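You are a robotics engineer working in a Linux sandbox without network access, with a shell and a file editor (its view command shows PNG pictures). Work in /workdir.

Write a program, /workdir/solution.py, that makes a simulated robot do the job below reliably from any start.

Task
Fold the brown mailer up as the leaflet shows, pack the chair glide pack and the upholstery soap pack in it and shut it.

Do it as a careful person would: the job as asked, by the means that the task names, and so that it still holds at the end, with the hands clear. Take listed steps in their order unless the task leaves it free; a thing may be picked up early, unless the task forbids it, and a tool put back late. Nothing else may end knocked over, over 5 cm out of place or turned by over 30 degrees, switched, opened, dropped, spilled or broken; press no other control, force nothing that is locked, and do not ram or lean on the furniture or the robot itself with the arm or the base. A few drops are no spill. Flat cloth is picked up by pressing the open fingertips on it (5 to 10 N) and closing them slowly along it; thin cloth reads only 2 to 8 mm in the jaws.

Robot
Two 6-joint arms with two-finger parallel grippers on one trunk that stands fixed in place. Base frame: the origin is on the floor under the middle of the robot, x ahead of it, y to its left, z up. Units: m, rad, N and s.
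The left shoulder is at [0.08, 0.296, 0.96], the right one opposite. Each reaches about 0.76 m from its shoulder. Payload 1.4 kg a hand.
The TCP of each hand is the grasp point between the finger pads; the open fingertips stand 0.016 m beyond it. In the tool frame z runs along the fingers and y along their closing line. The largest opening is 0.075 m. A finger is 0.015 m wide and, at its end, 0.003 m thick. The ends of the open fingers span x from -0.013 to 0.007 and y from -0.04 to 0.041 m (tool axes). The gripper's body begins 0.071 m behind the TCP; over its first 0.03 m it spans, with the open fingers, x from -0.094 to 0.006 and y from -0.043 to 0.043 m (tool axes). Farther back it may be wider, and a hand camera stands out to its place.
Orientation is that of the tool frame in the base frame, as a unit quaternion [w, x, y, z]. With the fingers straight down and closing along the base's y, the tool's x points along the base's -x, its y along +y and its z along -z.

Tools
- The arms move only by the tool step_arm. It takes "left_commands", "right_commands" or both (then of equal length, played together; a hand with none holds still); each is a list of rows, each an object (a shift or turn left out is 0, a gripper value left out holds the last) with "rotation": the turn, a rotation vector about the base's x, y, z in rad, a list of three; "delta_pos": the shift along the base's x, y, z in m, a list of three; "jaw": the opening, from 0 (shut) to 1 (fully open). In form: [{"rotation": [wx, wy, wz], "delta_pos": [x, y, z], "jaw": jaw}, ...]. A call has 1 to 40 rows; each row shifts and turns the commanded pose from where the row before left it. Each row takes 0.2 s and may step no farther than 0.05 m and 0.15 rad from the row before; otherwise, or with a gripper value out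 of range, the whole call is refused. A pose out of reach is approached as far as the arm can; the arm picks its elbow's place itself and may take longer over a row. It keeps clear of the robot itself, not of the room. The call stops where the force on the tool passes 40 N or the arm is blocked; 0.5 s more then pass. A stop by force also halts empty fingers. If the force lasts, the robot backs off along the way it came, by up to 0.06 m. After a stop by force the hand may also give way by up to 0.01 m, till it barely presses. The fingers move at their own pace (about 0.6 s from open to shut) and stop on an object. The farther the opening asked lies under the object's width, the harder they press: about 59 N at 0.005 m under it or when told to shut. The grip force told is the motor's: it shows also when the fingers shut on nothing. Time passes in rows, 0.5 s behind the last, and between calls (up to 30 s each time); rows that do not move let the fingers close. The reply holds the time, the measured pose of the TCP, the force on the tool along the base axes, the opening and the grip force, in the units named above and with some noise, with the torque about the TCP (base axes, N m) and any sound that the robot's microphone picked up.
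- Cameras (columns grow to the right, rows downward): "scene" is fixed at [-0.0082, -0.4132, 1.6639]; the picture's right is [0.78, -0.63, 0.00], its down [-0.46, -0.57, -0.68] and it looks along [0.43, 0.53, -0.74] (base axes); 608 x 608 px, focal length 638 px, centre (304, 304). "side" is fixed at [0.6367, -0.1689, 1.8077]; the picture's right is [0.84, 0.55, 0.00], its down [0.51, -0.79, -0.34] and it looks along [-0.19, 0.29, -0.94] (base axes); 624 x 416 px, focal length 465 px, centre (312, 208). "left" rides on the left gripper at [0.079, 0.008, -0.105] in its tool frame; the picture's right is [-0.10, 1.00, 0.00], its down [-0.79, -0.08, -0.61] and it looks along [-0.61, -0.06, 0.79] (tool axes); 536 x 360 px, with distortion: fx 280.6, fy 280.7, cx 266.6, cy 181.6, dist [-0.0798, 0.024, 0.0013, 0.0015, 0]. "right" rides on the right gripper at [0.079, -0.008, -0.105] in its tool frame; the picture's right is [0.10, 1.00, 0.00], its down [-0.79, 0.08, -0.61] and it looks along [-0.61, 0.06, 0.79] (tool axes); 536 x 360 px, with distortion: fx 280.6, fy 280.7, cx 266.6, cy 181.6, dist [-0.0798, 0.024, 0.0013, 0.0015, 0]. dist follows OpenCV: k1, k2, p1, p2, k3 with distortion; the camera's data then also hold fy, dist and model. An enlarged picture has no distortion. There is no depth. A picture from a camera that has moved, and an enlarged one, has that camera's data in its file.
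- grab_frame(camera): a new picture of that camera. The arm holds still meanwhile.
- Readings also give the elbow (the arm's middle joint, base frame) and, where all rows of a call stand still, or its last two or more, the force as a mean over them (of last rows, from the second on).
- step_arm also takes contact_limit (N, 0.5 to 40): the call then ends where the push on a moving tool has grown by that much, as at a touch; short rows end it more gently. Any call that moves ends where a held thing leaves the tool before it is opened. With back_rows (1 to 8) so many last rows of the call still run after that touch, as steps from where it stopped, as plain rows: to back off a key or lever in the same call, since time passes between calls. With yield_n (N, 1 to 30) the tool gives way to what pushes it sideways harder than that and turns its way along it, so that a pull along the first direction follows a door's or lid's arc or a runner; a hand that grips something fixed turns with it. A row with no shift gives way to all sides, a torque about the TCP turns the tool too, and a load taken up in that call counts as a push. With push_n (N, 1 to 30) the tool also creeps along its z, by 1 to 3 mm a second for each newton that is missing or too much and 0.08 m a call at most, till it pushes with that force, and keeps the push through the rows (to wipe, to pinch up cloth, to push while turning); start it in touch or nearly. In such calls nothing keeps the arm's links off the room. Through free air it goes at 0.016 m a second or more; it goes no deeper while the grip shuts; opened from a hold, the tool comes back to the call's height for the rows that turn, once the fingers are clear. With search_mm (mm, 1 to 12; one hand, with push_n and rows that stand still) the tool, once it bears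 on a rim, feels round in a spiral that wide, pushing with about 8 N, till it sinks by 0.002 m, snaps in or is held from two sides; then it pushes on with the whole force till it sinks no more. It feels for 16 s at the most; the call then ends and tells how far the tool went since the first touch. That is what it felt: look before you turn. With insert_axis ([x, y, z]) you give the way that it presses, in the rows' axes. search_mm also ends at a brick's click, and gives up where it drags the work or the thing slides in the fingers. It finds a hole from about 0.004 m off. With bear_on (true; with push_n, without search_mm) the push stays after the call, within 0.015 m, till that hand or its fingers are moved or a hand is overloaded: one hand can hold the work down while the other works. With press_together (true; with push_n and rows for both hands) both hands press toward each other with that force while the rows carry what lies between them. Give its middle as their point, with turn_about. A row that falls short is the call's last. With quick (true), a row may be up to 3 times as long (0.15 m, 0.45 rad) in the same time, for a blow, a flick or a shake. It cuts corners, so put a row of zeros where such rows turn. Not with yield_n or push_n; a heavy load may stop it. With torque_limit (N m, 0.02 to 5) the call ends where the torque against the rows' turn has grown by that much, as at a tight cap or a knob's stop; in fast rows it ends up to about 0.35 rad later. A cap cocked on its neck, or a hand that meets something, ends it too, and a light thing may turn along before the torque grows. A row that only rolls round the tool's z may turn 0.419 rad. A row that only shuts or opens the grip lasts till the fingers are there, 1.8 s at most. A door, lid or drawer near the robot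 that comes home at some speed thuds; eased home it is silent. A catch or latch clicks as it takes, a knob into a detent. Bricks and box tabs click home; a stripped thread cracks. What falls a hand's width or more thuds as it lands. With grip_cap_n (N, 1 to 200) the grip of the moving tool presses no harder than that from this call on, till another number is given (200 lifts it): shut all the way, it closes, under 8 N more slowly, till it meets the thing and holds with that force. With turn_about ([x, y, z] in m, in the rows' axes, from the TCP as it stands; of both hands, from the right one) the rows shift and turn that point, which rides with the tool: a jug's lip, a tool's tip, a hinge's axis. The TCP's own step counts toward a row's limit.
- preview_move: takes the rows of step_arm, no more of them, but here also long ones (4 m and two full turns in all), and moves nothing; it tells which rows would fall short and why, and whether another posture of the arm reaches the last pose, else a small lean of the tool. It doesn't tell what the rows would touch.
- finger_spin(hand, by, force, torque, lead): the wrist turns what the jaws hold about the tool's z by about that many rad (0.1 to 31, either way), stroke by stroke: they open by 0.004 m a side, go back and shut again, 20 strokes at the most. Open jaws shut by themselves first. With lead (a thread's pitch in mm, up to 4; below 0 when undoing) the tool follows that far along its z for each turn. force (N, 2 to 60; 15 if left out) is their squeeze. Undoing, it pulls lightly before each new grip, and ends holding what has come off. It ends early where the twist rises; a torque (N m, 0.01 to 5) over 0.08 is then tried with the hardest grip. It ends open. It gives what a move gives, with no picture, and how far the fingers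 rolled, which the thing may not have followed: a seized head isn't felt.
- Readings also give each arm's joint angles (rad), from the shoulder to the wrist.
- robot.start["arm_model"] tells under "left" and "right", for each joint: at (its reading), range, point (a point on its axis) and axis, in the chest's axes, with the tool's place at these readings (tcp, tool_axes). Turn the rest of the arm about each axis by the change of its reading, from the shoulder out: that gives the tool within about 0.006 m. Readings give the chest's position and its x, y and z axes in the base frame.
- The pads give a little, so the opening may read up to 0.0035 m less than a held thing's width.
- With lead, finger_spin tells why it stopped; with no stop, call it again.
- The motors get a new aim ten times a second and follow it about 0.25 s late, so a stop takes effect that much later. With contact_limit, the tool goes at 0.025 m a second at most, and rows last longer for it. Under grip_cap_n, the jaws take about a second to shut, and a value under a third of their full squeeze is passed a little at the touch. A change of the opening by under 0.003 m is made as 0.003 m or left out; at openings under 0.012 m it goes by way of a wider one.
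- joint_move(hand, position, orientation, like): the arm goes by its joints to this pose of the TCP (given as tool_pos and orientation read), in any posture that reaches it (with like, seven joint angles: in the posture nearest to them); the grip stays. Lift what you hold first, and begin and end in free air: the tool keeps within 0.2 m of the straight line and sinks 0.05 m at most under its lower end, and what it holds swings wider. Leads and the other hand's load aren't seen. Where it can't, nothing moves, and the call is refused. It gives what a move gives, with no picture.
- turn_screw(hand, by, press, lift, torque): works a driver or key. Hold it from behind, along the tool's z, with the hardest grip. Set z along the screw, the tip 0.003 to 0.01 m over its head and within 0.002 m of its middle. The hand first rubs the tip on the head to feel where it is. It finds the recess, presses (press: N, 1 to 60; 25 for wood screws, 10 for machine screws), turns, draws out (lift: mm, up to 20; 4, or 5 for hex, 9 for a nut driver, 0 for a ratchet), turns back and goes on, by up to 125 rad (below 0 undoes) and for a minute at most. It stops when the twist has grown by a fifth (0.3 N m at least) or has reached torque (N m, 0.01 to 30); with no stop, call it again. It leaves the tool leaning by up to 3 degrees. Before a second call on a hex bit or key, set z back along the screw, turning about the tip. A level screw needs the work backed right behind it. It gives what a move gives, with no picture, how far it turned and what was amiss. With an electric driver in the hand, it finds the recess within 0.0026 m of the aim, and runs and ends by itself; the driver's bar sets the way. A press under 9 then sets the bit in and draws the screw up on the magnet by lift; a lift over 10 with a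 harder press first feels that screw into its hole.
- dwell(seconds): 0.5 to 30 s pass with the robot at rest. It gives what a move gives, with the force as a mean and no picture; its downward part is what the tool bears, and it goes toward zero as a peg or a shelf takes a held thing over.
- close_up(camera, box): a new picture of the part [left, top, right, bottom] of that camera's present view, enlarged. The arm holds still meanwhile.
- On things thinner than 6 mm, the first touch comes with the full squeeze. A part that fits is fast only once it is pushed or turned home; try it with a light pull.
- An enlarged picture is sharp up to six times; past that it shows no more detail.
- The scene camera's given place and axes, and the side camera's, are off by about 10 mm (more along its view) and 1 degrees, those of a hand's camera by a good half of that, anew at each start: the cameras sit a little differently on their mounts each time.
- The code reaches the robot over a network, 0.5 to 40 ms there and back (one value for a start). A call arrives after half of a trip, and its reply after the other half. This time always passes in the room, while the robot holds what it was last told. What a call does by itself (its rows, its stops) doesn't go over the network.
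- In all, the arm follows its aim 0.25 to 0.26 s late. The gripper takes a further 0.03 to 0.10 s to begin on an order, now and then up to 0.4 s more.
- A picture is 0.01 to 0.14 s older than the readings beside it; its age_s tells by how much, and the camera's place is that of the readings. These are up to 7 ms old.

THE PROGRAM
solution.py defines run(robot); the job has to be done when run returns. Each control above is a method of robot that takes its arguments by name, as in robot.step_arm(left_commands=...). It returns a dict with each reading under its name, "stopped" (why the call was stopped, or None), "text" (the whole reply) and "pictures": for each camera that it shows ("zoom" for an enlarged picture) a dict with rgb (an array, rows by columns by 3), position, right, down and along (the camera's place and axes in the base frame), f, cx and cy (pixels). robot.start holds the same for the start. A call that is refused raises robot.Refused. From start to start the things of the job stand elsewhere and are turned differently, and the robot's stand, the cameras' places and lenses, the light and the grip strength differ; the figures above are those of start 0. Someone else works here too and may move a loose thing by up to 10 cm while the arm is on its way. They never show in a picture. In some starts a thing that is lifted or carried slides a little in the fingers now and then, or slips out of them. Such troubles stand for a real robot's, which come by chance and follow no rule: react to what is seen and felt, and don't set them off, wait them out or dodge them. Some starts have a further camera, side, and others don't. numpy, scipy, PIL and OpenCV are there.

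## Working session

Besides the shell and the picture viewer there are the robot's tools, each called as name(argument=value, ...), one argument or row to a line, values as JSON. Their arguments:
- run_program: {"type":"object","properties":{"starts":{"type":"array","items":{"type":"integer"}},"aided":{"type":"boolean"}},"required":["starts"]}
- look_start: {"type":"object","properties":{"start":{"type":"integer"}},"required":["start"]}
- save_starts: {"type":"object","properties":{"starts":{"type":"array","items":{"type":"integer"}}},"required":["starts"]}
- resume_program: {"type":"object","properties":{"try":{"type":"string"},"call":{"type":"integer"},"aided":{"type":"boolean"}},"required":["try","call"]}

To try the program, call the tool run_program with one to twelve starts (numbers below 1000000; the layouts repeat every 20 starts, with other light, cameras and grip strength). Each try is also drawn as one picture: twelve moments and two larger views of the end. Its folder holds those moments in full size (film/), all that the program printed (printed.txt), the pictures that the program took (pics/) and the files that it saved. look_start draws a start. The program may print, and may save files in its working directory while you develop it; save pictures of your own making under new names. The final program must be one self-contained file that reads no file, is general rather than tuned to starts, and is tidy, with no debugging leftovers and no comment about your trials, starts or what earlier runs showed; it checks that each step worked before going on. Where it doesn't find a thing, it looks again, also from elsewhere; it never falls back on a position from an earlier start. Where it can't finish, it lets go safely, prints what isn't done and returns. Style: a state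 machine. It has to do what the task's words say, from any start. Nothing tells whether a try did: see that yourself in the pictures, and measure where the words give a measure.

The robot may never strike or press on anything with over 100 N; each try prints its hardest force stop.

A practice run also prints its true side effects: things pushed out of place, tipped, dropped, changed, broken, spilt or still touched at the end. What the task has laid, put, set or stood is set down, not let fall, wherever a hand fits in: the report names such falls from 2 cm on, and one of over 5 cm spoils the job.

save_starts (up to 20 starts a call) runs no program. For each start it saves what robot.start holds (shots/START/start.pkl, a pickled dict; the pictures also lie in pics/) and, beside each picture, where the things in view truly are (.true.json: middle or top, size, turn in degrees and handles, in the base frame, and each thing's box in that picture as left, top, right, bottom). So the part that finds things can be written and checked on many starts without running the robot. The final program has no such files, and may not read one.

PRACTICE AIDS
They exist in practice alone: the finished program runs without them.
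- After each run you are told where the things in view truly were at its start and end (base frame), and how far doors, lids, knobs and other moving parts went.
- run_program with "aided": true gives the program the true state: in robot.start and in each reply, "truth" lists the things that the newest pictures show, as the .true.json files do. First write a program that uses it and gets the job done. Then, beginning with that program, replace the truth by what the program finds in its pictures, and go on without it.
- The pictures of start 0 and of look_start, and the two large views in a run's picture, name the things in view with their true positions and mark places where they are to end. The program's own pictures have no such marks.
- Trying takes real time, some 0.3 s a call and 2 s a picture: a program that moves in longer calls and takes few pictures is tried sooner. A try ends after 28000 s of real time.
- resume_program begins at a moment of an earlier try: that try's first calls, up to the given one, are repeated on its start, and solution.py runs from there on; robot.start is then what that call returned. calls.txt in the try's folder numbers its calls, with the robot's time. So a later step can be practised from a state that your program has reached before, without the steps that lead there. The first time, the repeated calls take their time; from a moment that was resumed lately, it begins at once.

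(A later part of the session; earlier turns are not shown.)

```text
  look33 508/562 moved(7,-7)y0.5 F=22 B=-0 L=-0 T=-0 rfe=5 rbe=-0 rw=-0 ro=1 rt=47 lfe=2 lbe=0 lw=0 lo=0 lt=36 li=21 | err(0,-2)y0.1 rfe:1 rbe:0 ro:0 rt:44 ri:4 lfe:0 lbe:-0 lo:-0 lt:15 li:46
[8] fold the front and back walls call 127 t351
  pinch 2.2 (-1,0,-0)
fold the front and back walls: a place is out of the right hand's reach: [0.571 0.062 0.996] [0.32  1.125 0.349 0.918 0.748 0.534]
  look34 521/563 moved(4,-2)y-0.2 F=26 B=1 L=-1 T=1 rfe=2 rbe=-0 rw=-0 ro=1 rt=48 lfe=2 lbe=0 lw=1 lo=0 lt=31 | err(0,-1)y0.4 rfe:1 rbe:0 ro:0 rt:44 ri:4 lfe:0 lbe:0 lo:0 lt:15 li:44
[8] fold the front and back walls call 148 t428
  pinch 2.2 (-0,-0,0)
fold the front and back walls: a place is out of the right hand's reach: [0.571 0.062 0.996] [0.32  1.136 0.331 0.926 0.748 0.534]
  look35 517/563 moved(4,1)y0.2 F=28 B=0 L=-0 T=0 rfe=1 rbe=0 rw=-0 ro=1 rt=46 lfe=1 lbe=1 lw=1 lo=0 lt=31 | err(1,-1)y-0.2 rfe:1 rbe:0 ro:0 rt:43 ri:3 lfe:1 lbe:1 lo:0 lt:15 li:44
RESULT ['fold the front and back walls', 'fold the left back ear', 'fold the left front ear', 'fold the left flap', 'stand the back wall up for the left wall', 'lock the left wall', 'fold the right back ear', 'fold the right front ear', 'fold the right flap', 'stand the back wall up for the right wall', 'lock the right wall', 'pack the chair glide pack', 'pack the upholstery soap pack', 'fold the left wing', 'fold the tuck flap', 'fold the right wing', 'shut the lid', 'press the lid home']
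end L:0 T:1 rw:0 lw:1
calls 168 t489 real 573

start 57: the program ran to its end; ended at 523 s after 181 calls; force stops 0; side effects: none; picture: runs/103_start57/film.png
truly, at the start (base frame, m): brown mailer middle [0.331, 0.293, 0.741], turned -73.0 degrees; chair glide pack middle [0.559, -0.031, 0.749], turned -140.0 degrees; brown mailer inside top [0.334, 0.294, 0.743], turned -73.0 degrees; upholstery soap pack middle [0.54, -0.196, 0.749], turned -91.0 degrees; brown mailer front wall middle [0.247, 0.267, 0.741], turned to 0.0 degrees (shut 90.0, open 0.0); brown mailer right front ear middle [0.282, 0.157, 0.741], turned to -0.0 degrees (shut 90.0, open 0.0); brown mailer left front ear middle [0.214, 0.377, 0.741], turned to -0.0 degrees (shut 90.0, open 0.0); brown mailer right outer wall middle [0.368, 0.174, 0.741], turned to -0.0 degrees (shut 90.0, open 0.0); brown mailer back wall middle [0.415, 0.319, 0.741], turned to -0.0 degrees (shut 90.0, open 0.0); brown mailer left outer wall middle [0.293, 0.412, 0.741], turned to -0.0 degrees (shut 90.0, open 0.0); brown mailer right wall top middle [0.378, 0.14, 0.741], turned to 0.0 degrees (shut 90.0, open 0.0); brown mailer left wall top middle [0.283, 0.445, 0.741], turned to 0.0 degrees (shut 90.0, open 0.0); brown mailer right back ear middle [0.448, 0.209, 0.741], turned to 0.0 degrees (shut 90.0, open 0.0); brown mailer left back ear middle [0.379, 0.428, 0.741], turned to 0.0 degrees (shut 90.0, open 0.0); brown mailer right inner wall middle [0.389, 0.108, 0.741], turned to 0.0 degrees (shut 90.0, open 0.0); brown mailer left inner wall middle [0.273, 0.478, 0.741], turned to 0.0 degrees (shut 90.0, open 0.0)
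truly, at the end (base frame, m): brown mailer middle [0.423, 0.222, 0.741], turned -100.0 degrees; chair glide pack middle [0.559, -0.031, 0.749], turned -140.0 degrees; brown mailer inside top [0.427, 0.221, 0.743], turned -100.0 degrees; upholstery soap pack middle [0.54, -0.196, 0.749], turned -91.0 degrees; brown mailer left inner wall middle [0.454, 0.396, 0.773], turned to 5.0 degrees (shut 90.0, open 0.0); brown mailer right inner wall middle [0.392, 0.044, 0.771], turned to 3.3 degrees (shut 90.0, open 0.0); brown mailer right lid wing middle [0.485, 0.104, 0.857], turned to 0.3 degrees (shut 90.0, open 0.0); brown mailer left lid wing middle [0.522, 0.312, 0.857], turned to 0.1 degrees (shut 90.0, open 0.0); brown mailer left wall top middle [0.45, 0.378, 0.744], turned to 53.6 degrees (shut 90.0, open 0.0); brown mailer right wall top middle [0.396, 0.066, 0.744], turned to 47.7 degrees (shut 90.0, open 0.0); brown mailer right outer wall middle [0.402, 0.099, 0.742], turned to 0.0 degrees (shut 90.0, open 0.0); brown mailer left outer wall middle [0.445, 0.345, 0.742], turned to 0.0 degrees (shut 90.0, open 0.0); brown mailer right front ear middle [0.322, 0.123, 0.757], turned to 1.2 degrees (shut 90.0, open 0.0); brown mailer right back ear middle [0.466, 0.098, 0.771], turned to -1.1 degrees (shut 90.0, open 0.0); brown mailer left front ear middle [0.362, 0.35, 0.757], turned to 1.2 degrees (shut 90.0, open 0.0); brown mailer left back ear middle [0.506, 0.324, 0.771], turned to -1.1 degrees (shut 90.0, open 0.0)
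truly, parts that move: brown mailer front wall turns from 90 (shut) to 0 (open) degrees: 0 at the start, 0 to 53.6 on the way, 29.1 at the end; brown mailer right front ear turns from 90 (shut) to 0 (open) degrees: -0 at the start, -0 to 1.3 on the way, 1.2 at the end; brown mailer left front ear turns from 90 (shut) to 0 (open) degrees: -0 at the start, -0 to 1.3 on the way, 1.2 at the end; brown mailer right outer wall turns from 90 (shut) to 0 (open) degrees: -0 at the start, -0 to 0.9 on the way, 0 at the end; brown mailer back wall turns from 90 (shut) to 0 (open) degrees: -0 at the start, -0.7 to 139.9 on the way, 77.3 at the end; brown mailer left outer wall turns from 90 (shut) to 0 (open) degrees: -0 at the start, -2.1 to 9.8 on the way, 0 at the end; brown mailer right wall top turns from 90 (shut) to 0 (open) degrees: 0 at the start, 0 to 49.3 on the way, 47.7 at the end; brown mailer left wall top turns from 90 (shut) to 0 (open) degrees: 0 at the start, 0 to 58.1 on the way, 53.6 at the end
  | err(1,-1)y-0.1 
[1] lay it ready call 25 t74
  look9 522/574 moved(1,-2)y4.4  | err(1,-1)y-0.3 
[2] calibrate call 32 t94
  gauge (-1,3,-0) 0.4 mat [0.434 0.298 0.74 ]
  look28 542/567 moved(-1,-1)y0.2  | err(-1,-1)y0.2 
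[3] crease the right flap call 71 t194
  look29 306/355 moved(1,2)y-0.3 rt=28 | err(0,1)y-0.1 rt:27
[4] raise the right flap call 80 t217
  look30 530/558 moved(-1,-1)y0.3 rt=56 ri=-7 | err(-1,-0)y0.2 rt:49 ri:4
[5] make room on the left call 89 t240
  look31 516/555 moved(-18,-0)y3.9  | err(-0,-1)y-0.6 rt:48 ri:4
[5] make room on the left call 96 t258
  look32 514/556 moved(-9,0)y3.9  | err(-1,-1)y-0.5 rt:48 ri:4
[6] crease the left flap call 103 t276
  look33 331/375 moved(-0,-0)y-0.1 lt=27 | err(-1,-2)y-0.6 rt:48 ri:4 lt:21 li:4
[7] raise the left flap call 112 t299
  look34 520/558 moved(0,2)y0.2 lt=58 li=-0 | err(-0,-0)y-0.4 rt:48 ri:3 lt:54 li:5
[8] fold the front and back walls call 121 t324
  pinch 2.1 (1,-2,-1)
  look35 548/593 moved(-8,-1)y-1.0 F=29 B=80 rt=50 ri=-2 lt=54 li=4 | err(0,1)y-0.3 ri:3
[9] fold the left back ear call 143 t422
fold the left back ear: a place is out of the left hand's reach: [0.531 0.37  0.799] None
  look36 546/602 moved(3,-0)y0.1 F=27 B=77 L=3 T=-2 rfe=2 rbe=-1 rw=0 ro=1 rt=50 lfe=2 lbe=-1 lw=1 lo=1 lt=53 | err(1,0)y-0.1 rfe:1 rbe:-1 rw:0 ro:0 rt:48 ri:3 lfe:1 lbe:-1 lw:0 lo:0 lt:54
[9] fold the left back ear call 156 t464
fold the left back ear: a place is out of the left hand's reach: [0.533 0.367 0.796] None
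  look37 552/603 moved(2,-0)y0.1 F=28 B=76 L=3 T=0 rfe=1 rbe=-1 rw=1 ro=1 rt=47 lfe=2 lbe=-1 lw=1 lo=1 lt=52 | err(-0,1)y0.0 rfe:1 rbe:-1 rw:0 ro:0 rt:48 lfe:1 lbe:-1 lw:0 lo:0 lt:54
[9] fold the left back ear call 169 t498
fold the left back ear: a place is out of the left hand's reach: [0.533 0.365 0.796] None
  look38 550/589 moved(5,1)y-0.1 F=28 B=76 L=3 T=1 rfe=1 rbe=-1 rw=1 ro=2 rt=47 lfe=2 lbe=-1 lw=1 lo=1 lt=51 | err(0,1)y-0.0 rfe:1 rbe:-1 rw:0 ro:0 rt:48 lfe:1 lbe:-1 lw:0 lo:0 lt:54
RESULT ['fold the left back ear', 'fold the left front ear', 'fold the left flap', 'stand the back wall up for the left wall', 'lock the left wall', 'fold the right back ear', 'fold the right front ear', 'fold the right flap', 'stand the back wall up for the right wall', 'lock the right wall', 'pack the chair glide pack', 'pack the upholstery soap pack', 'fold the left wing', 'fold the tuck flap', 'fold the right wing', 'shut the lid', 'press the lid home']
end L:1 T:0 rw:0 lw:0
calls 181 t523 real 603

start 58: the program ran to its end; ended at 1149 s after 387 calls; force stops 0; side effects: none; picture: runs/103_start58/film.png
truly, at the start (base frame, m): brown mailer middle [0.347, 0.141, 0.741], turned -60.0 degrees; chair glide pack middle [0.639, -0.157, 0.749], turned -97.0 degrees; brown mailer inside top [0.35, 0.143, 0.743], turned -60.0 degrees; upholstery soap pack middle [0.511, -0.151, 0.749], turned 91.0 degrees; brown mailer front wall middle [0.271, 0.097, 0.741], turned to 0.0 degrees (shut 90.0, open 0.0); brown mailer left front ear middle [0.214, 0.197, 0.741], turned to -0.0 degrees (shut 90.0, open 0.0); brown mailer left outer wall middle [0.284, 0.249, 0.741], turned to -0.0 degrees (shut 90.0, open 0.0); brown mailer back wall middle [0.423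, 0.185, 0.741], turned to -0.0 degrees (shut 90.0, open 0.0); brown mailer left wall top middle [0.266, 0.279, 0.741], turned to 0.0 degrees (shut 90.0, open 0.0); brown mailer left back ear middle [0.364, 0.284, 0.741], turned to 0.0 degrees (shut 90.0, open 0.0); brown mailer right front ear middle [0.329, -0.002, 0.741], turned to -0.0 degrees (shut 90.0, open 0.0); brown mailer right outer wall middle [0.409, 0.032, 0.741], turned to -0.0 degrees (shut 90.0, open 0.0); brown mailer left inner wall middle [0.249, 0.309, 0.741], turned to 0.0 degrees (shut 90.0, open 0.0); brown mailer right back ear middle [0.479, 0.085, 0.741], turned to 0.0 degrees (shut 90.0, open 0.0); brown mailer right wall top middle [0.427, 0.002, 0.741], turned to 0.0 degrees (shut 90.0, open 0.0); brown mailer lid middle [0.498, 0.228, 0.741], turned to -0.0 degrees (shut 90.0, open 0.0)
truly, at the end (base frame, m): brown mailer middle [0.423, 0.074, 0.741], turned -88.0 degrees; chair glide pack middle [0.426, 0.116, 0.752], turned -178.0 degrees; brown mailer inside top [0.427, 0.074, 0.743], turned -88.0 degrees; upholstery soap pack middle [0.423, 0.05, 0.752], turned 2.0 degrees; brown mailer right wall top middle [0.427, -0.016, 0.805], turned to 86.4 degrees (shut 90.0, open 0.0); brown mailer left wall top middle [0.42, 0.164, 0.805], turned to 84.4 degrees (shut 90.0, open 0.0); brown mailer right outer wall middle [0.427, -0.019, 0.773], turned to 89.6 degrees (shut 90.0, open 0.0); brown mailer left outer wall middle [0.42, 0.168, 0.773], turned to 89.6 degrees (shut 90.0, open 0.0); brown mailer right lid wing middle [0.426, -0.008, 0.782], turned to 89.0 degrees (shut 90.0, open 0.0); brown mailer right front ear middle [0.395, -0.017, 0.772], turned to 90.0 degrees (shut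 90.0, open 0.0); brown mailer left lid wing middle [0.42, 0.156, 0.782], turned to 89.0 degrees (shut 90.0, open 0.0); brown mailer left front ear middle [0.388, 0.163, 0.772], turned to 89.5 degrees (shut 90.0, open 0.0); brown mailer right inner wall middle [0.427, -0.012, 0.774], turned to 92.9 degrees (shut 90.0, open 0.0); brown mailer left inner wall middle [0.42, 0.16, 0.774], turned to 95.0 degrees (shut 90.0, open 0.0); brown mailer right back ear middle [0.458, -0.014, 0.771], turned to 90.1 degrees (shut 90.0, open 0.0); brown mailer left back ear middle [0.451, 0.165, 0.771], turned to 89.5 degrees (shut 90.0, open 0.0)
truly, parts that move: brown mailer front wall turns from 90 (shut) to 0 (open) degrees: 0 at the start, 0 to 90.6 on the way, 89.2 at the end; brown mailer left front ear turns from 90 (shut) to 0 (open) degrees: -0 at the start, -0 to 164.1 on the way, 89.5 at the end; brown mailer left outer wall turns from 90 (shut) to 0 (open) degrees: -0 at the start, -0 to 90.2 on the way, 89.6 at the end; brown mailer back wall turns from 90 (shut) to 0 (open) degrees: -0 at the start, -1.2 to 140.2 on the way, 91.2 at the end; brown mailer left wall top turns from 90 (shut) to 0 (open) degrees: 0 at the start, 0 to 157 on the way, 84.4 at the end; brown mailer left back ear turns from 90 (shut) to 0 (open) degrees: 0 at the start, -8.3 to 158.5 on the way, 89.5 at the end; brown mailer right front ear turns from 90 (shut) to 0 (open) degrees: -0 at the start, -0 to 160.2 on the way, 90 at the end; brown mailer right outer wall turns from 90 (shut) to 0 (open) degrees: -0 at the start, -1.7 to 90.4 on the way, 89.6 at the end
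l 169 t522
  look39 319/357 moved(3,1)y-0.8 B=82 lt=63 li=35 | err(3,-2)y-0.4 B:82 rfe:1 lt:94 li:2
[13] lock the left wall call 176 t544
  stop stopped in row 6 (left hand): the held thing left the tool; the commanded pose is now the measured one
  heard click, click
  look40 252/316 moved(2,2)y-0.5 L=-2 | err(2,-1)y0.1 
[14] fold the right back ear call 193 t587
  look41 575/655 moved(-1,0)y-0.3  | err(0,-0)y-0.2 
  pinch 2.3 (1,2,0)
  look42 309/359 moved(3,3)y-0.6 rt=50 ri=-5 | err(1,-1)y-0.8 rt:44 ri:3
  look43 314/374 moved(-1,0)y-0.2 rbe=100 rw=0 | err(0,-1)y0.0 rw:-0 rt:44 ri:3
[15] fold the right front ear call 213 t650
  look44 305/359 moved(-0,0)y-0.2 rfe=98 | err(1,1)y-0.2 rfe:96 ri:3
[16] fold the right flap call 221 t683
  look45 302/346 moved(-0,-0)y-0.1 rt=119 ri=-18 | err(1,0)y-0.3 ri:4
[18] lock the right wall call 229 t716
  look46 277/323 moved(-3,2)y1.3 B=90 ro=0 rt=56 ri=101 | err(-0,-1)y0.1 B:89 rt:94 ri:4 lw:0
[18] lock the right wall call 244 t764
  heard click, click
  look47 246/292 moved(-1,2)y-0.2  | err(-0,-0)y-0.1 
[19] pack the chair glide pack call 259 t803
  look50 482/597 moved(0,-1)y0.3 lw=0 | err(0,0)y0.1 
  pack [ 0.644 -0.161] 87 fit0.66 39 err(-3,1,0) y4
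  pack [ 0.642 -0.157] 84 fit0.96 32 err(1,3,0) y0
  inside True fit0.98 (-43,-1,12) y90  true(-44,4,12) y90
  look56 500/603 moved(-1,0)y0.0  | err(0,-0)y0.2 
[20] pack the upholstery soap pack call 284 t862
  pack [ 0.516 -0.153] -86 fit0.87 32 err(0,-1,0) y3
  pack [ 0.587 -0.143] -93 fit0.83 32 err(-1,1,0) y-3
  pack [ 0.587 -0.143] -93 fit0.83 32 err(-1,1,0) y-3
  pack [ 0.584 -0.142] -92 fit0.87 32 err(-2,-2,0) y-1
  inside True fit0.93 (28,-5,12) y92  true(25,-2,12) y91
  look63 488/592 moved(-0,0)y-0.0  | err(0,-0)y0.1 
[21] fold the left wing call 304 t909
  pinch 8.6 (-1,-0,0)
  look64 216/273 moved(0,-3)y0.5  | err(3,-3)y-0.7 tilt1 
  look65 272/332 moved(4,5)y-1.6 lw=89 | err(5,-2)y-1.3 tilt1 lw:85
[22] fold the tuck flap call 317 t955
  look66 520/603 moved(-4,2)y0.5  | err(1,-0)y-0.7 
  pinch 8.6 (-1,3,2)
  look67 240/301 moved(-4,-0)y1.0  | err(-4,-3)y-0.2 tilt1 
  pinch 2.0 (2,2,-1)
  look68 267/307 moved(-2,2)y0.8 T=56 | err(-1,-2)y-0.4 tilt1 
[23] fold the right wing call 336 t1022
  look69 274/328 moved(-1,1)y0.4 rw=93 | err(-1,-2)y-0.0 tilt1 rw:88
[24] shut the lid call 344 t1056
  look70 555/623 moved(1,1)y-0.3  | err(1,-1)y-0.4 
  look71 561/634 moved(-0,0)y0.2 L=86 | err(0,-0)y-0.2 
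RESULT []
end L:88 T:91 rw:89 lw:89
calls 387 t1149 real 1301

start 60: the program ran to its end; ended at 1177 s after 395 calls; force stops 0; side effects: none; picture: runs/103_start60/film.png
truly, at the start (base frame, m): brown mailer middle [0.347, 0.242, 0.741], turned -117.0 degrees; chair glide pack middle [0.566, -0.201, 0.749], turned 147.0 degrees; brown mailer inside top [0.35, 0.24, 0.743], turned -117.0 degrees; upholstery soap pack middle [0.547, -0.025, 0.749], turned 93.0 degrees; brown mailer right outer wall middle [0.29, 0.13, 0.741], turned to -0.0 degrees (shut 90.0, open 0.0); brown mailer right wall top middle [0.274, 0.099, 0.741], turned to 0.0 degrees (shut 90.0, open 0.0); brown mailer right front ear middle [0.217, 0.179, 0.741], turned to -0.0 degrees (shut 90.0, open 0.0); brown mailer right inner wall middle [0.258, 0.069, 0.741], turned to 0.0 degrees (shut 90.0, open 0.0); brown mailer right back ear middle [0.371, 0.1, 0.741], turned to 0.0 degrees (shut 90.0, open 0.0); brown mailer front wall middle [0.269, 0.282, 0.741], turned to 0.0 degrees (shut 90.0, open 0.0); brown mailer back wall middle [0.425, 0.201, 0.741], turned to -0.0 degrees (shut 90.0, open 0.0); brown mailer right lid wing middle [0.454, 0.068, 0.741], turned to 0.0 degrees (shut 90.0, open 0.0); brown mailer lid middle [0.502, 0.162, 0.741], turned to -0.0 degrees (shut 90.0, open 0.0); brown mailer left front ear middle [0.322, 0.383, 0.741], turned to -0.0 degrees (shut 90.0, open 0.0); brown mailer left outer wall middle [0.404, 0.353, 0.741], turned to -0.0 degrees (shut 90.0, open 0.0); brown mailer left back ear middle [0.476, 0.304, 0.741], turned to 0.0 degrees (shut 90.0, open 0.0)
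truly, at the end (base frame, m): brown mailer middle [0.423, 0.171, 0.741], turned -88.0 degrees; chair glide pack middle [0.43, 0.212, 0.752], turned -177.0 degrees; brown mailer inside top [0.427, 0.171, 0.743], turned -88.0 degrees; upholstery soap pack middle [0.429, 0.144, 0.752], turned 4.0 degrees; brown mailer left wall top middle [0.42, 0.261, 0.805], turned to 85.8 degrees (shut 90.0, open 0.0); brown mailer right wall top middle [0.426, 0.081, 0.805], turned to 89.9 degrees (shut 90.0, open 0.0); brown mailer left outer wall middle [0.42, 0.265, 0.773], turned to 89.6 degrees (shut 90.0, open 0.0); brown mailer right outer wall middle [0.426, 0.078, 0.773], turned to 89.6 degrees (shut 90.0, open 0.0); brown mailer right front ear middle [0.394, 0.08, 0.772], turned to 90.0 degrees (shut 90.0, open 0.0); brown mailer left front ear middle [0.389, 0.26, 0.772], turned to 89.5 degrees (shut 90.0, open 0.0); brown mailer left lid wing middle [0.421, 0.254, 0.781], turned to 89.0 degrees (shut 90.0, open 0.0); brown mailer right lid wing middle [0.426, 0.089, 0.78], turned to 90.0 degrees (shut 90.0, open 0.0); brown mailer left inner wall middle [0.421, 0.258, 0.774], turned to 93.6 degrees (shut 90.0, open 0.0); brown mailer right inner wall middle [0.426, 0.084, 0.774], turned to 90.4 degrees (shut 90.0, open 0.0); brown mailer left back ear middle [0.451, 0.262, 0.771], turned to 89.5 degrees (shut 90.0, open 0.0); brown mailer right back ear middle [0.457, 0.082, 0.771], turned to 90.0 degrees (shut 90.0, open 0.0)
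truly, parts that move: brown mailer right outer wall turns from 90 (shut) to 0 (open) degrees: -0 at the start, -0 to 90.5 on the way, 89.6 at the end; brown mailer right wall top turns from 90 (shut) to 0 (open) degrees: 0 at the start, 0 to 157 on the way, 89.9 at the end; brown mailer right front ear turns from 90 (shut) to 0 (open) degrees: -0 at the start, -0 to 161.3 on the way, 90 at the end; brown mailer right inner wall turns from 90 (shut) to 0 (open) degrees: 0 at the start, 0 to 109.3 on the way, 90.4 at the end; brown mailer right back ear turns from 90 (shut) to 0 (open) degrees: 0 at the start, -8.9 to 164.4 on the way, 90 at the end; brown mailer front wall turns from 90 (shut) to 0 (open) degrees: 0 at the start, 0 to 90.8 on the way, 89.2 at the end; brown mailer back wall turns from 90 (shut) to 0 (open) degrees: -0 at the start, -0.5 to 140.4 on the way, 91.2 at the end; brown mailer right lid wing turns from 90 (shut) to 0 (open) degrees: 0 at the start, -0.3 to 151.2 on the way, 90 at the end
60
  look41 343/385 moved(2,0)y-0.6 B=82 lt=61 li=43 | err(2,-2)y0.0 B:82 rfe:1 rt:44 ri:2 lt:94 li:7
[13] lock the left wall call 190 t582
  stop stopped in row 6 (left hand): the held thing left the tool; the commanded pose is now the measured one
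  heard click, click
  look42 282/357 moved(2,1)y0.7  | err(2,-1)y-0.3 rfe:1 rt:44 ri:2
[14] fold the right back ear call 207 t624
  look43 624/710 moved(1,-2)y-0.2  | err(0,-0)y-0.5 rt:44
  pinch 2.2 (-2,2,2)
  look44 310/377 moved(3,6)y0.5  | err(-1,-0)y0.4 
  look45 329/393 moved(-1,-1)y-0.2 rbe=103 rw=-0 | err(-0,-0)y0.2 rw:-0
[15] fold the right front ear call 227 t688
  look46 306/372 moved(-0,-1)y-0.3 rfe=101 rt=46 ri=-2 | err(0,-1)y-0.1 rfe:96
[16] fold the right flap call 235 t722
  look47 327/374 moved(-1,1)y0.1 rt=78 ri=26 | err(-1,-1)y0.0 rt:94 ri:2
[18] lock the right wall call 243 t755
  stop stopped in row 6 (right hand): the held thing left the tool; the commanded pose is now the measured one
  heard click, click
  look48 242/292 moved(-2,2)y0.8  | err(-0,0)y-0.2 
[19] pack the chair glide pack call 260 t798
  look51 524/618 moved(-2,-2)y0.5  | err(-1,1)y0.3 
  pack [ 0.575 -0.202] -34 fit0.75 32 err(5,2,0) y-1
  pack [ 0.566 -0.198] -34 fit0.81 32 err(-4,-0,0) y-1
  inside True fit0.91 (-40,6,12) y92  true(-40,7,12) y91
  look57 517/621 moved(0,1)y-0.1  | err(-0,1)y0.2 
[20] pack the upholstery soap pack call 285 t855
  pack [ 0.553 -0.023] -87 fit0.93 32 err(-1,3,0) y0
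  pack [ 0.551 -0.023] -89 fit0.83 32 err(-2,1,0) y-2
  inside True fit0.84 (26,1,12) y93  true(25,2,12) y92
  look63 508/614 moved(1,-0)y0.0  | err(0,1)y0.2 
[21] fold the left wing call 303 t897
  pinch 8.6 (0,1,3)
  look64 270/319 moved(12,5)y-1.9  | err(2,-2)y-0.2 tilt1 
  look65 261/307 moved(3,0)y-0.2 lw=48 | err(2,-2)y-0.4 lw:43
[21] fold the left wing call 317 t946
  look66 313/367 moved(-0,1)y-0.4 L=-2 lw=91 | err(2,-2)y0.2 lw:87
[22] fold the tuck flap call 325 t979
  look67 523/623 moved(-2,2)y0.3  | err(-0,0)y0.5 
  pinch 8.6 (-2,-1,-1)
  look68 244/315 moved(-3,-1)y1.1  | err(-5,-3)y1.1 tilt2 lw:83
  pinch 2.0 (1,3,1)
  look69 275/337 moved(-4,1)y0.0 T=55 | err(-2,-3)y0.1 tilt1 lw:83
[23] fold the right wing call 344 t1046
  look70 284/357 moved(-1,0)y0.3 rw=91 | err(-3,-3)y0.5 tilt1 rw:90 lw:83
[24] shut the lid call 352 t1083
  look71 527/632 moved(3,3)y-0.8 lw=89 | err(-0,-1)y-0.3 lw:83
  look72 571/630 moved(1,-1)y0.9 L=86 | err(0,0)y-0.4 rt:90 ri:90
RESULT []
end L:90 T:90 rw:90 lw:89
calls 395 t1177 real 1356
```

```bash
cd /workdir/dev; wc -l *.py; cat c2_arm.py
```

```text
    18 an.py
    52 base.py
    11 build.py
   101 c0_cam.py
   151 c1_kin.py
   284 c2_arm.py
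   109 c3_box.py
   274 c4_see.py
    82 c5_pack.py
   219 c6_hands.py
   782 c7_job.py
    10 c8_run.py
     7 c_head.py
   101 d_dev.py
    91 dry.py
     8 e.py
     4 ed.py
    19 fitcol.py
    26 lay.py
    25 lib.py
    11 lk.py
    16 mont.py
     7 opt.py
    11 plot.py
    12 rect.py
    17 stats.py
     7 t.py
    13 t2.py
    37 t3.py
    13 t4.py
    13 t5.py
     9 t_ear.py
    26 ta.py
    17 x1.py
    14 x2.py
  2597 total
# ------------------------------------------------------------------- arms

ROW_TIME = 0.2
STIFFNESS = vec(80, 80, 80, 10, 10, 10)
FARTHEST_AIM = 0.08    # with its aim farther beyond the hand, the robot takes the arm for blocked
TIP = vec(-0.002, 0, 0.016)


def block(xs, ys, zs):
    return np.array([(x, y, z) for x in xs for y in ys for z in zs], float)


# The shape of the hand in tool axes, and the thickness of the arm.
FINGER = [np.vstack([block((-0.008, 0.005), (0, 0.002), [0.016]), block((-0.036, 0.007), (0, 0.008), [-0.013])]),
          np.vstack([block((-0.036, 0.007), (0, 0.008), [-0.013]), block((-0.085, 0.008), (0, 0.022), [-0.055])])]
PALM = block((-0.09, 0.008), (-0.062, 0.062), (-0.056, -0.075))
WRIST = [block((-0.094, 0.008), (-0.06, 0.06), (-0.07, -0.125)), block((-0.08, -0.005), (-0.04, 0.04), (-0.12, -0.21)),
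         block((0, 0.1), (-0.02, 0.02), (-0.09, -0.145))]
BALL = block(*[(-0.035, 0.035)] * 3)

# What sets the true hand apart from its reading, and how large each part may be.
ERROR_SPREAD = np.concatenate([
    [0.012] * 3, [0.015] * 3,                    # shift and turn of the arm's foot
    [0.012, 0.015, 0.015, 0.04, 0.04, 0.015],    # joint offsets
    [0, 0.001, 0.002, 0.01, 0.01, 0],            # sag per N m
    [0.001] * 6,                                 # backlash
    [0.006] * 6,                                 # scale of the joint readings
    [0.005] * 3, [0.01] * 3]) + 1e-6             # shift and turn of the hand camera
ERROR_MEAN = np.zeros(36)
ERROR_MEAN[18:24] = -0.0015

# How far each joint stays behind its aim: friction, friction per N m, droop per N m, and offset.
LAG_MEAN = np.array([[5.8, 1.5, 0, 0.5], [7, 1.55, 0.5, -7], [9, 1.1, -1, 1],
                     [10, 7, -4, 2.5], [10.7, 15, -7.5, 1.8], [10.6, 10, 0, 0]]) / 1000
LAG_SPREAD = np.array([[1, 0, 0, 1], [1.5, 0.2, 0.4, 3], [1.5, 0.2, 0.5, 3],
                       [1.5, 3, 2, 2], [1.5, 3, 2, 1], [1, 0, 0, 2]]) / 1000
LAG_SCATTER = vec(2.5, 3.6, 5, 4.5, 2.5, 3.2) / 1000


class Unfinished(Exception):
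    """A step that cannot be done or did not work."""


class Stopped(Unfinished):
    """A motion that the robot broke off."""


class Arm:
    """One arm: its calibration, its friction and the pose that it was last told."""

    def __init__(self, hand, reply):
        self.hand = hand
        self.errors = ERROR_MEAN.copy()
        self.lag = LAG_MEAN.copy()
        self.lag_doubt = np.array([np.diag(row ** 2) for row in LAG_SPREAD])
        self.read(reply)
        self.q = self.measured.copy()
        self.way = np.zeros(6)
        self.aim = self.q
        self.astray = False
        self.force = np.zeros(3)
        self.jaw = min(1.0, self.width / 0.075)
        self.told = self.reading
        picture = reply["pictures"][hand]
        axes, place = camera_pose(picture)
        self.mount = self.told[1].T @ axes, self.told[1].T @ (place - self.told[0])

    def read(self, reply):
        self.measured = vec(*reply[self.hand + "_joint angles"])[[0, 1, 3, 4, 5, 6]]
        self.width = reply[self.hand + "_gripper_width"]
        self.reading = vec(*reply[self.hand + "_tool_pos"]), from_quaternion(reply[self.hand + "_orientation"])

    def pose_at(self, q, way=0.0, errors=None, gravity=None):
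        """The true pose of the tool at these joint readings."""
        e = self.errors if errors is None else errors
        gravity = gravity_torques(self.hand, q) if gravity is None else gravity
        true_q = q + e[6:12] + e[12:18] * gravity + e[18:24] * way + e[24:30] * (q - Q_MIDDLE)
        p, tool = chain(self.hand, true_q)[2:]
        root, lean = arm_root(self.hand), turn(e[3:6])
        return root + e[:3] + lean @ (p - root), lean @ tool

    def camera_at(self, q, way=0.0, errors=None, gravity=None):
        e = self.errors if errors is None else errors
        p, tool = self.pose_at(q, way, e, gravity)
        return tool @ turn(e[33:36]) @ self.mount[0], p + tool @ (self.mount[1] + e[30:33])

    def tip(self, planned=False):
        """Where the middle between the fingertips is, and the tool's axes."""
        p, tool = self.pose_at(self.q) if planned else self.pose_at(self.measured, self.way)
        return p + tool @ TIP, tool

    def solids(self, with_arm):
        """Clouds of points, each round a convex part of the hand or the arm."""
        p, tool = self.pose_at(self.measured, self.way)
        clouds = [(part + (0, self.width / 2, 0)) * (1, s, 1) for part in FINGER for s in (1, -1)]
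        clouds = [p + part @ tool.T for part in clouds + [PALM] + (WRIST if with_arm else [])]
        if with_arm:
            joints = chain(self.hand, self.measured)[0]
            clouds += [np.linspace(a + BALL, b + BALL, 6).reshape(-1, 3) for a, b in zip(joints[1:4], joints[2:5])]
        return clouds

    def joints_for(self, tip, tool):
        """The joint readings that put the fingertips there, or None."""
        p = tip - tool @ TIP
        aim_p, aim_tool = p, tool
        q = inverse(self.hand, p, tool)
        if q is None:
            aim_p = p + 0.03 * unit(arm_root(self.hand) - p)
        for _ in range(4):
            q = inverse(self.hand, aim_p, aim_tool)
            if q is None:
                return None
            got_p, got_tool = self.pose_at(q)
            aim_p, aim_tool = aim_p + p - got_p, tool @ got_tool.T @ aim_tool
        return q

    def lag_terms(self, torque=0.0):
        gravity = gravity_torques(self.hand, self.q)
        return np.column_stack([self.way, self.way * np.abs(torque - gravity), gravity, np.ones(6)])

    def settle(self, before):
        """Learn from a motion through free air that began at these joint angles."""
        if self.astray or np.abs(self.q - self.measured).max() > 0.03:
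            self.told = chain(self.hand, self.aim - self.q + self.measured)[2:]
            self.astray = False
            return
        for j, terms in enumerate(self.lag_terms()):
            if abs(self.way[j]) == 1 and abs(self.q[j] - before[j]) > 0.015:
                miss = self.aim[j] - self.measured[j] - terms @ self.lag[j]
                spread = self.lag_doubt[j] @ terms
                variance = terms @ spread + LAG_SCATTER[j] ** 2
                if miss * miss < 12 * variance:
                    self.lag[j] += spread * miss / variance
                    self.lag_doubt[j] -= np.outer(spread, spread) / variance

    def give_in(self):
        """Take the place where the arm has come to rest as its plan."""
        self.q, self.force = self.measured.copy(), np.zeros(3)

    def advance(self, q, jaw, force):
        """The pose to tell the arm so that its joints go on to q and it pushes with that force."""
        self.way = np.clip(self.way + (q - self.q) / 0.0015, -1, 1)
        self.q, self.jaw, self.force = q, jaw, force
        points, axes, p, tool = chain(self.hand, q)
        levers = np.cross(axes, p + tool @ TIP - points)
        torque = levers @ force
        torque *= FARTHEST_AIM / max(np.linalg.norm(torque / STIFFNESS @ levers), FARTHEST_AIM)
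        aim = q + (self.lag_terms(torque) * self.lag).sum(1) + torque / STIFFNESS
        aim = np.clip(aim, Q_LOW + 0.012, Q_HIGH - 0.012)
        self.aim = aim
        return *chain(self.hand, aim)[2:], jaw


class Path:
    """A motion of one arm, laid out as joint angles for every row."""

    def __init__(self, arm):
        self.arm = arm
        self.rows = []
        self.q, self.jaw, self.force = arm.q, arm.jaw, arm.force
        self.tip, self.tool = arm.tip(planned=True)

    def add(self, q, force=None):
        self.q = q
        self.force = self.force if force is None else force
        self.rows.append((q, self.jaw, self.force))

    def line(self, tip=None, tool=None, speed=0.06, force=None, rows=None):
        tip = self.tip if tip is None else tip
        tool = self.tool if tool is None else tool
        start_force = self.force
        force = start_force if force is None else np.asarray(force, float)
        rotation = turn_of(tool @ self.tool.T)
        length = max(np.linalg.norm(tip - self.tip), 0.15 * np.linalg.norm(rotation))
        count = rows or max(1, int(np.ceil(length / (speed * ROW_TIME))))
        for f in parts(count):
            q = self.arm.joints_for(self.tip + f * (tip - self.tip), turn(f * rotation) @ self.tool)
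            if joint_margin(q) < -0.02:
                raise Unfinished(f"a place is out of the {self.arm.hand} hand's reach: {tip} {q}")
            self.add(q, start_force + f * (force - start_force))
        self.tip, self.tool = tip, tool
        return self

    def reachable_part(self, tip):
        """Go toward a place as far as the arm reaches."""
        for point in np.linspace(self.tip, tip, 8)[1:]:
            if joint_margin(self.arm.joints_for(point, self.tool)) < -0.02:
                break
            self.line(point, rows=1)
        return self

    def swing(self, tip, tool, speed=0.6):
        """Go to a pose by the joints."""
        q = self.arm.joints_for(tip, tool)
        if joint_margin(q) < -0.02:
            raise Unfinished(f"a place is out of the {self.arm.hand} hand's reach: {tip} {q}")
        start = self.q
        count = int(np.abs((q - start) * [1.5, 1.5, 1.3, 1, 1, 0.7]).max() / (speed * ROW_TIME)) + 2
        for f in parts(count):
            self.add(start + (q - start) * (0.6 * f + 0.4 * f * f * (3 - 2 * f)))
        self.tip, self.tool = tip, tool
        return self

    def swivel(self, point, rotation, rows):
        """Turn the hand about a point."""
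        tip, tool = self.tip, self.tool
        for f in parts(rows):
            self.line(point + turn(f * rotation) @ (tip - point), turn(f * rotation) @ tool)
        return self

    def travel(self, tip, tool, speed=0.6):
        """Turn as in a swing, but keep the fingertips at least as high as on the straight way."""
        start, first = self.tip, len(self.rows)
        self.swing(tip, tool, speed)
        count = len(self.rows) - first
        for k in range(count - 1):
            q, jaw, force = self.rows[first + k]
            p, axes = self.arm.pose_at(q)
            f = (k + 1) / count
            straight = self.arm.joints_for(start + (tip - start) * (0.6 * f + 0.4 * f * f * (3 - 2 * f)), axes)
            if joint_margin(straight) > 0:
                self.rows[first + k] = straight, jaw, force
        return self

    def grip(self, millimetres, rows=0):
        self.jaw = min(1.0, millimetres / 75)
        return self.wait(rows)

    def wait(self, rows):
        for _ in range(rows):
            self.add(self.q)
        return self


def rows_between(start, goals):
    """Command rows for one or both hands that lead from the start poses through the goals."""
    commands = {hand + "_commands": [] for hand in start}
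    reached, poses = [], dict(start)
    for k, goal in enumerate(goals):
        steps = {hand: (p - poses[hand][0], turn_of(tool @ poses[hand][1].T)) for hand, (p, tool, _) in goal.items()}
        cuts = 1 + int(max(max(np.linalg.norm(d) / 0.049, np.linalg.norm(w) / 0.148) for d, w in steps.values()))
        if len(reached) + cuts > 40:
            break
        for hand, (shift, rotation) in steps.items():
            row = {"delta_pos": (shift / cuts).tolist(), "rotation": (rotation / cuts).tolist(),
                   "jaw": float(goal[hand][2])}
            commands[hand + "_commands"] += [row] * cuts
            poses[hand] = goal[hand][:2]
        reached += [k] * cuts
    return commands, reached, poses


def play(robot, arms, *paths, may_lose=False, **options):
    """Run the paths of one or both arms together."""
    count = max(len(path.rows) for path in paths)
    for path in paths:
        path.wait(count - len(path.rows))
    goals = [{path.arm.hand: path.arm.advance(*path.rows[k]) for path in paths} for k in range(count)]
    while goals:
        commands, reached, poses = rows_between({path.arm.hand: path.arm.told for path in paths}, goals)
        reply = robot.step_arm(**commands, **options)
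        for arm in arms:
            arm.read(reply)
        for path in paths:
            path.arm.astray |= any(key.startswith(path.arm.hand + " hand out of reach") for key in reply)
            path.arm.told = poses[path.arm.hand]
        if not reply["stopped"]:
            goals = goals[reached[-1] + 1:]
            continue
        # A stop takes the aim of both arms back to where they are, and with it their push.
        for arm in arms:
            arm.told = arm.reading
        row = re.search(r"row (\d+)", reply["stopped"])
        if not (may_lose and row and "left the tool" in reply["stopped"]):
            for arm in arms:
                arm.give_in()
            raise Stopped("a motion was stopped: " + reply["stopped"])
        for arm in arms:
            if arm.hand not in poses:
                play(robot, arms, Path(arm).wait(2), may_lose=True)
        goals = goals[reached[min(int(row.group(1)), len(reached)) - 1]:]
    return reply
```

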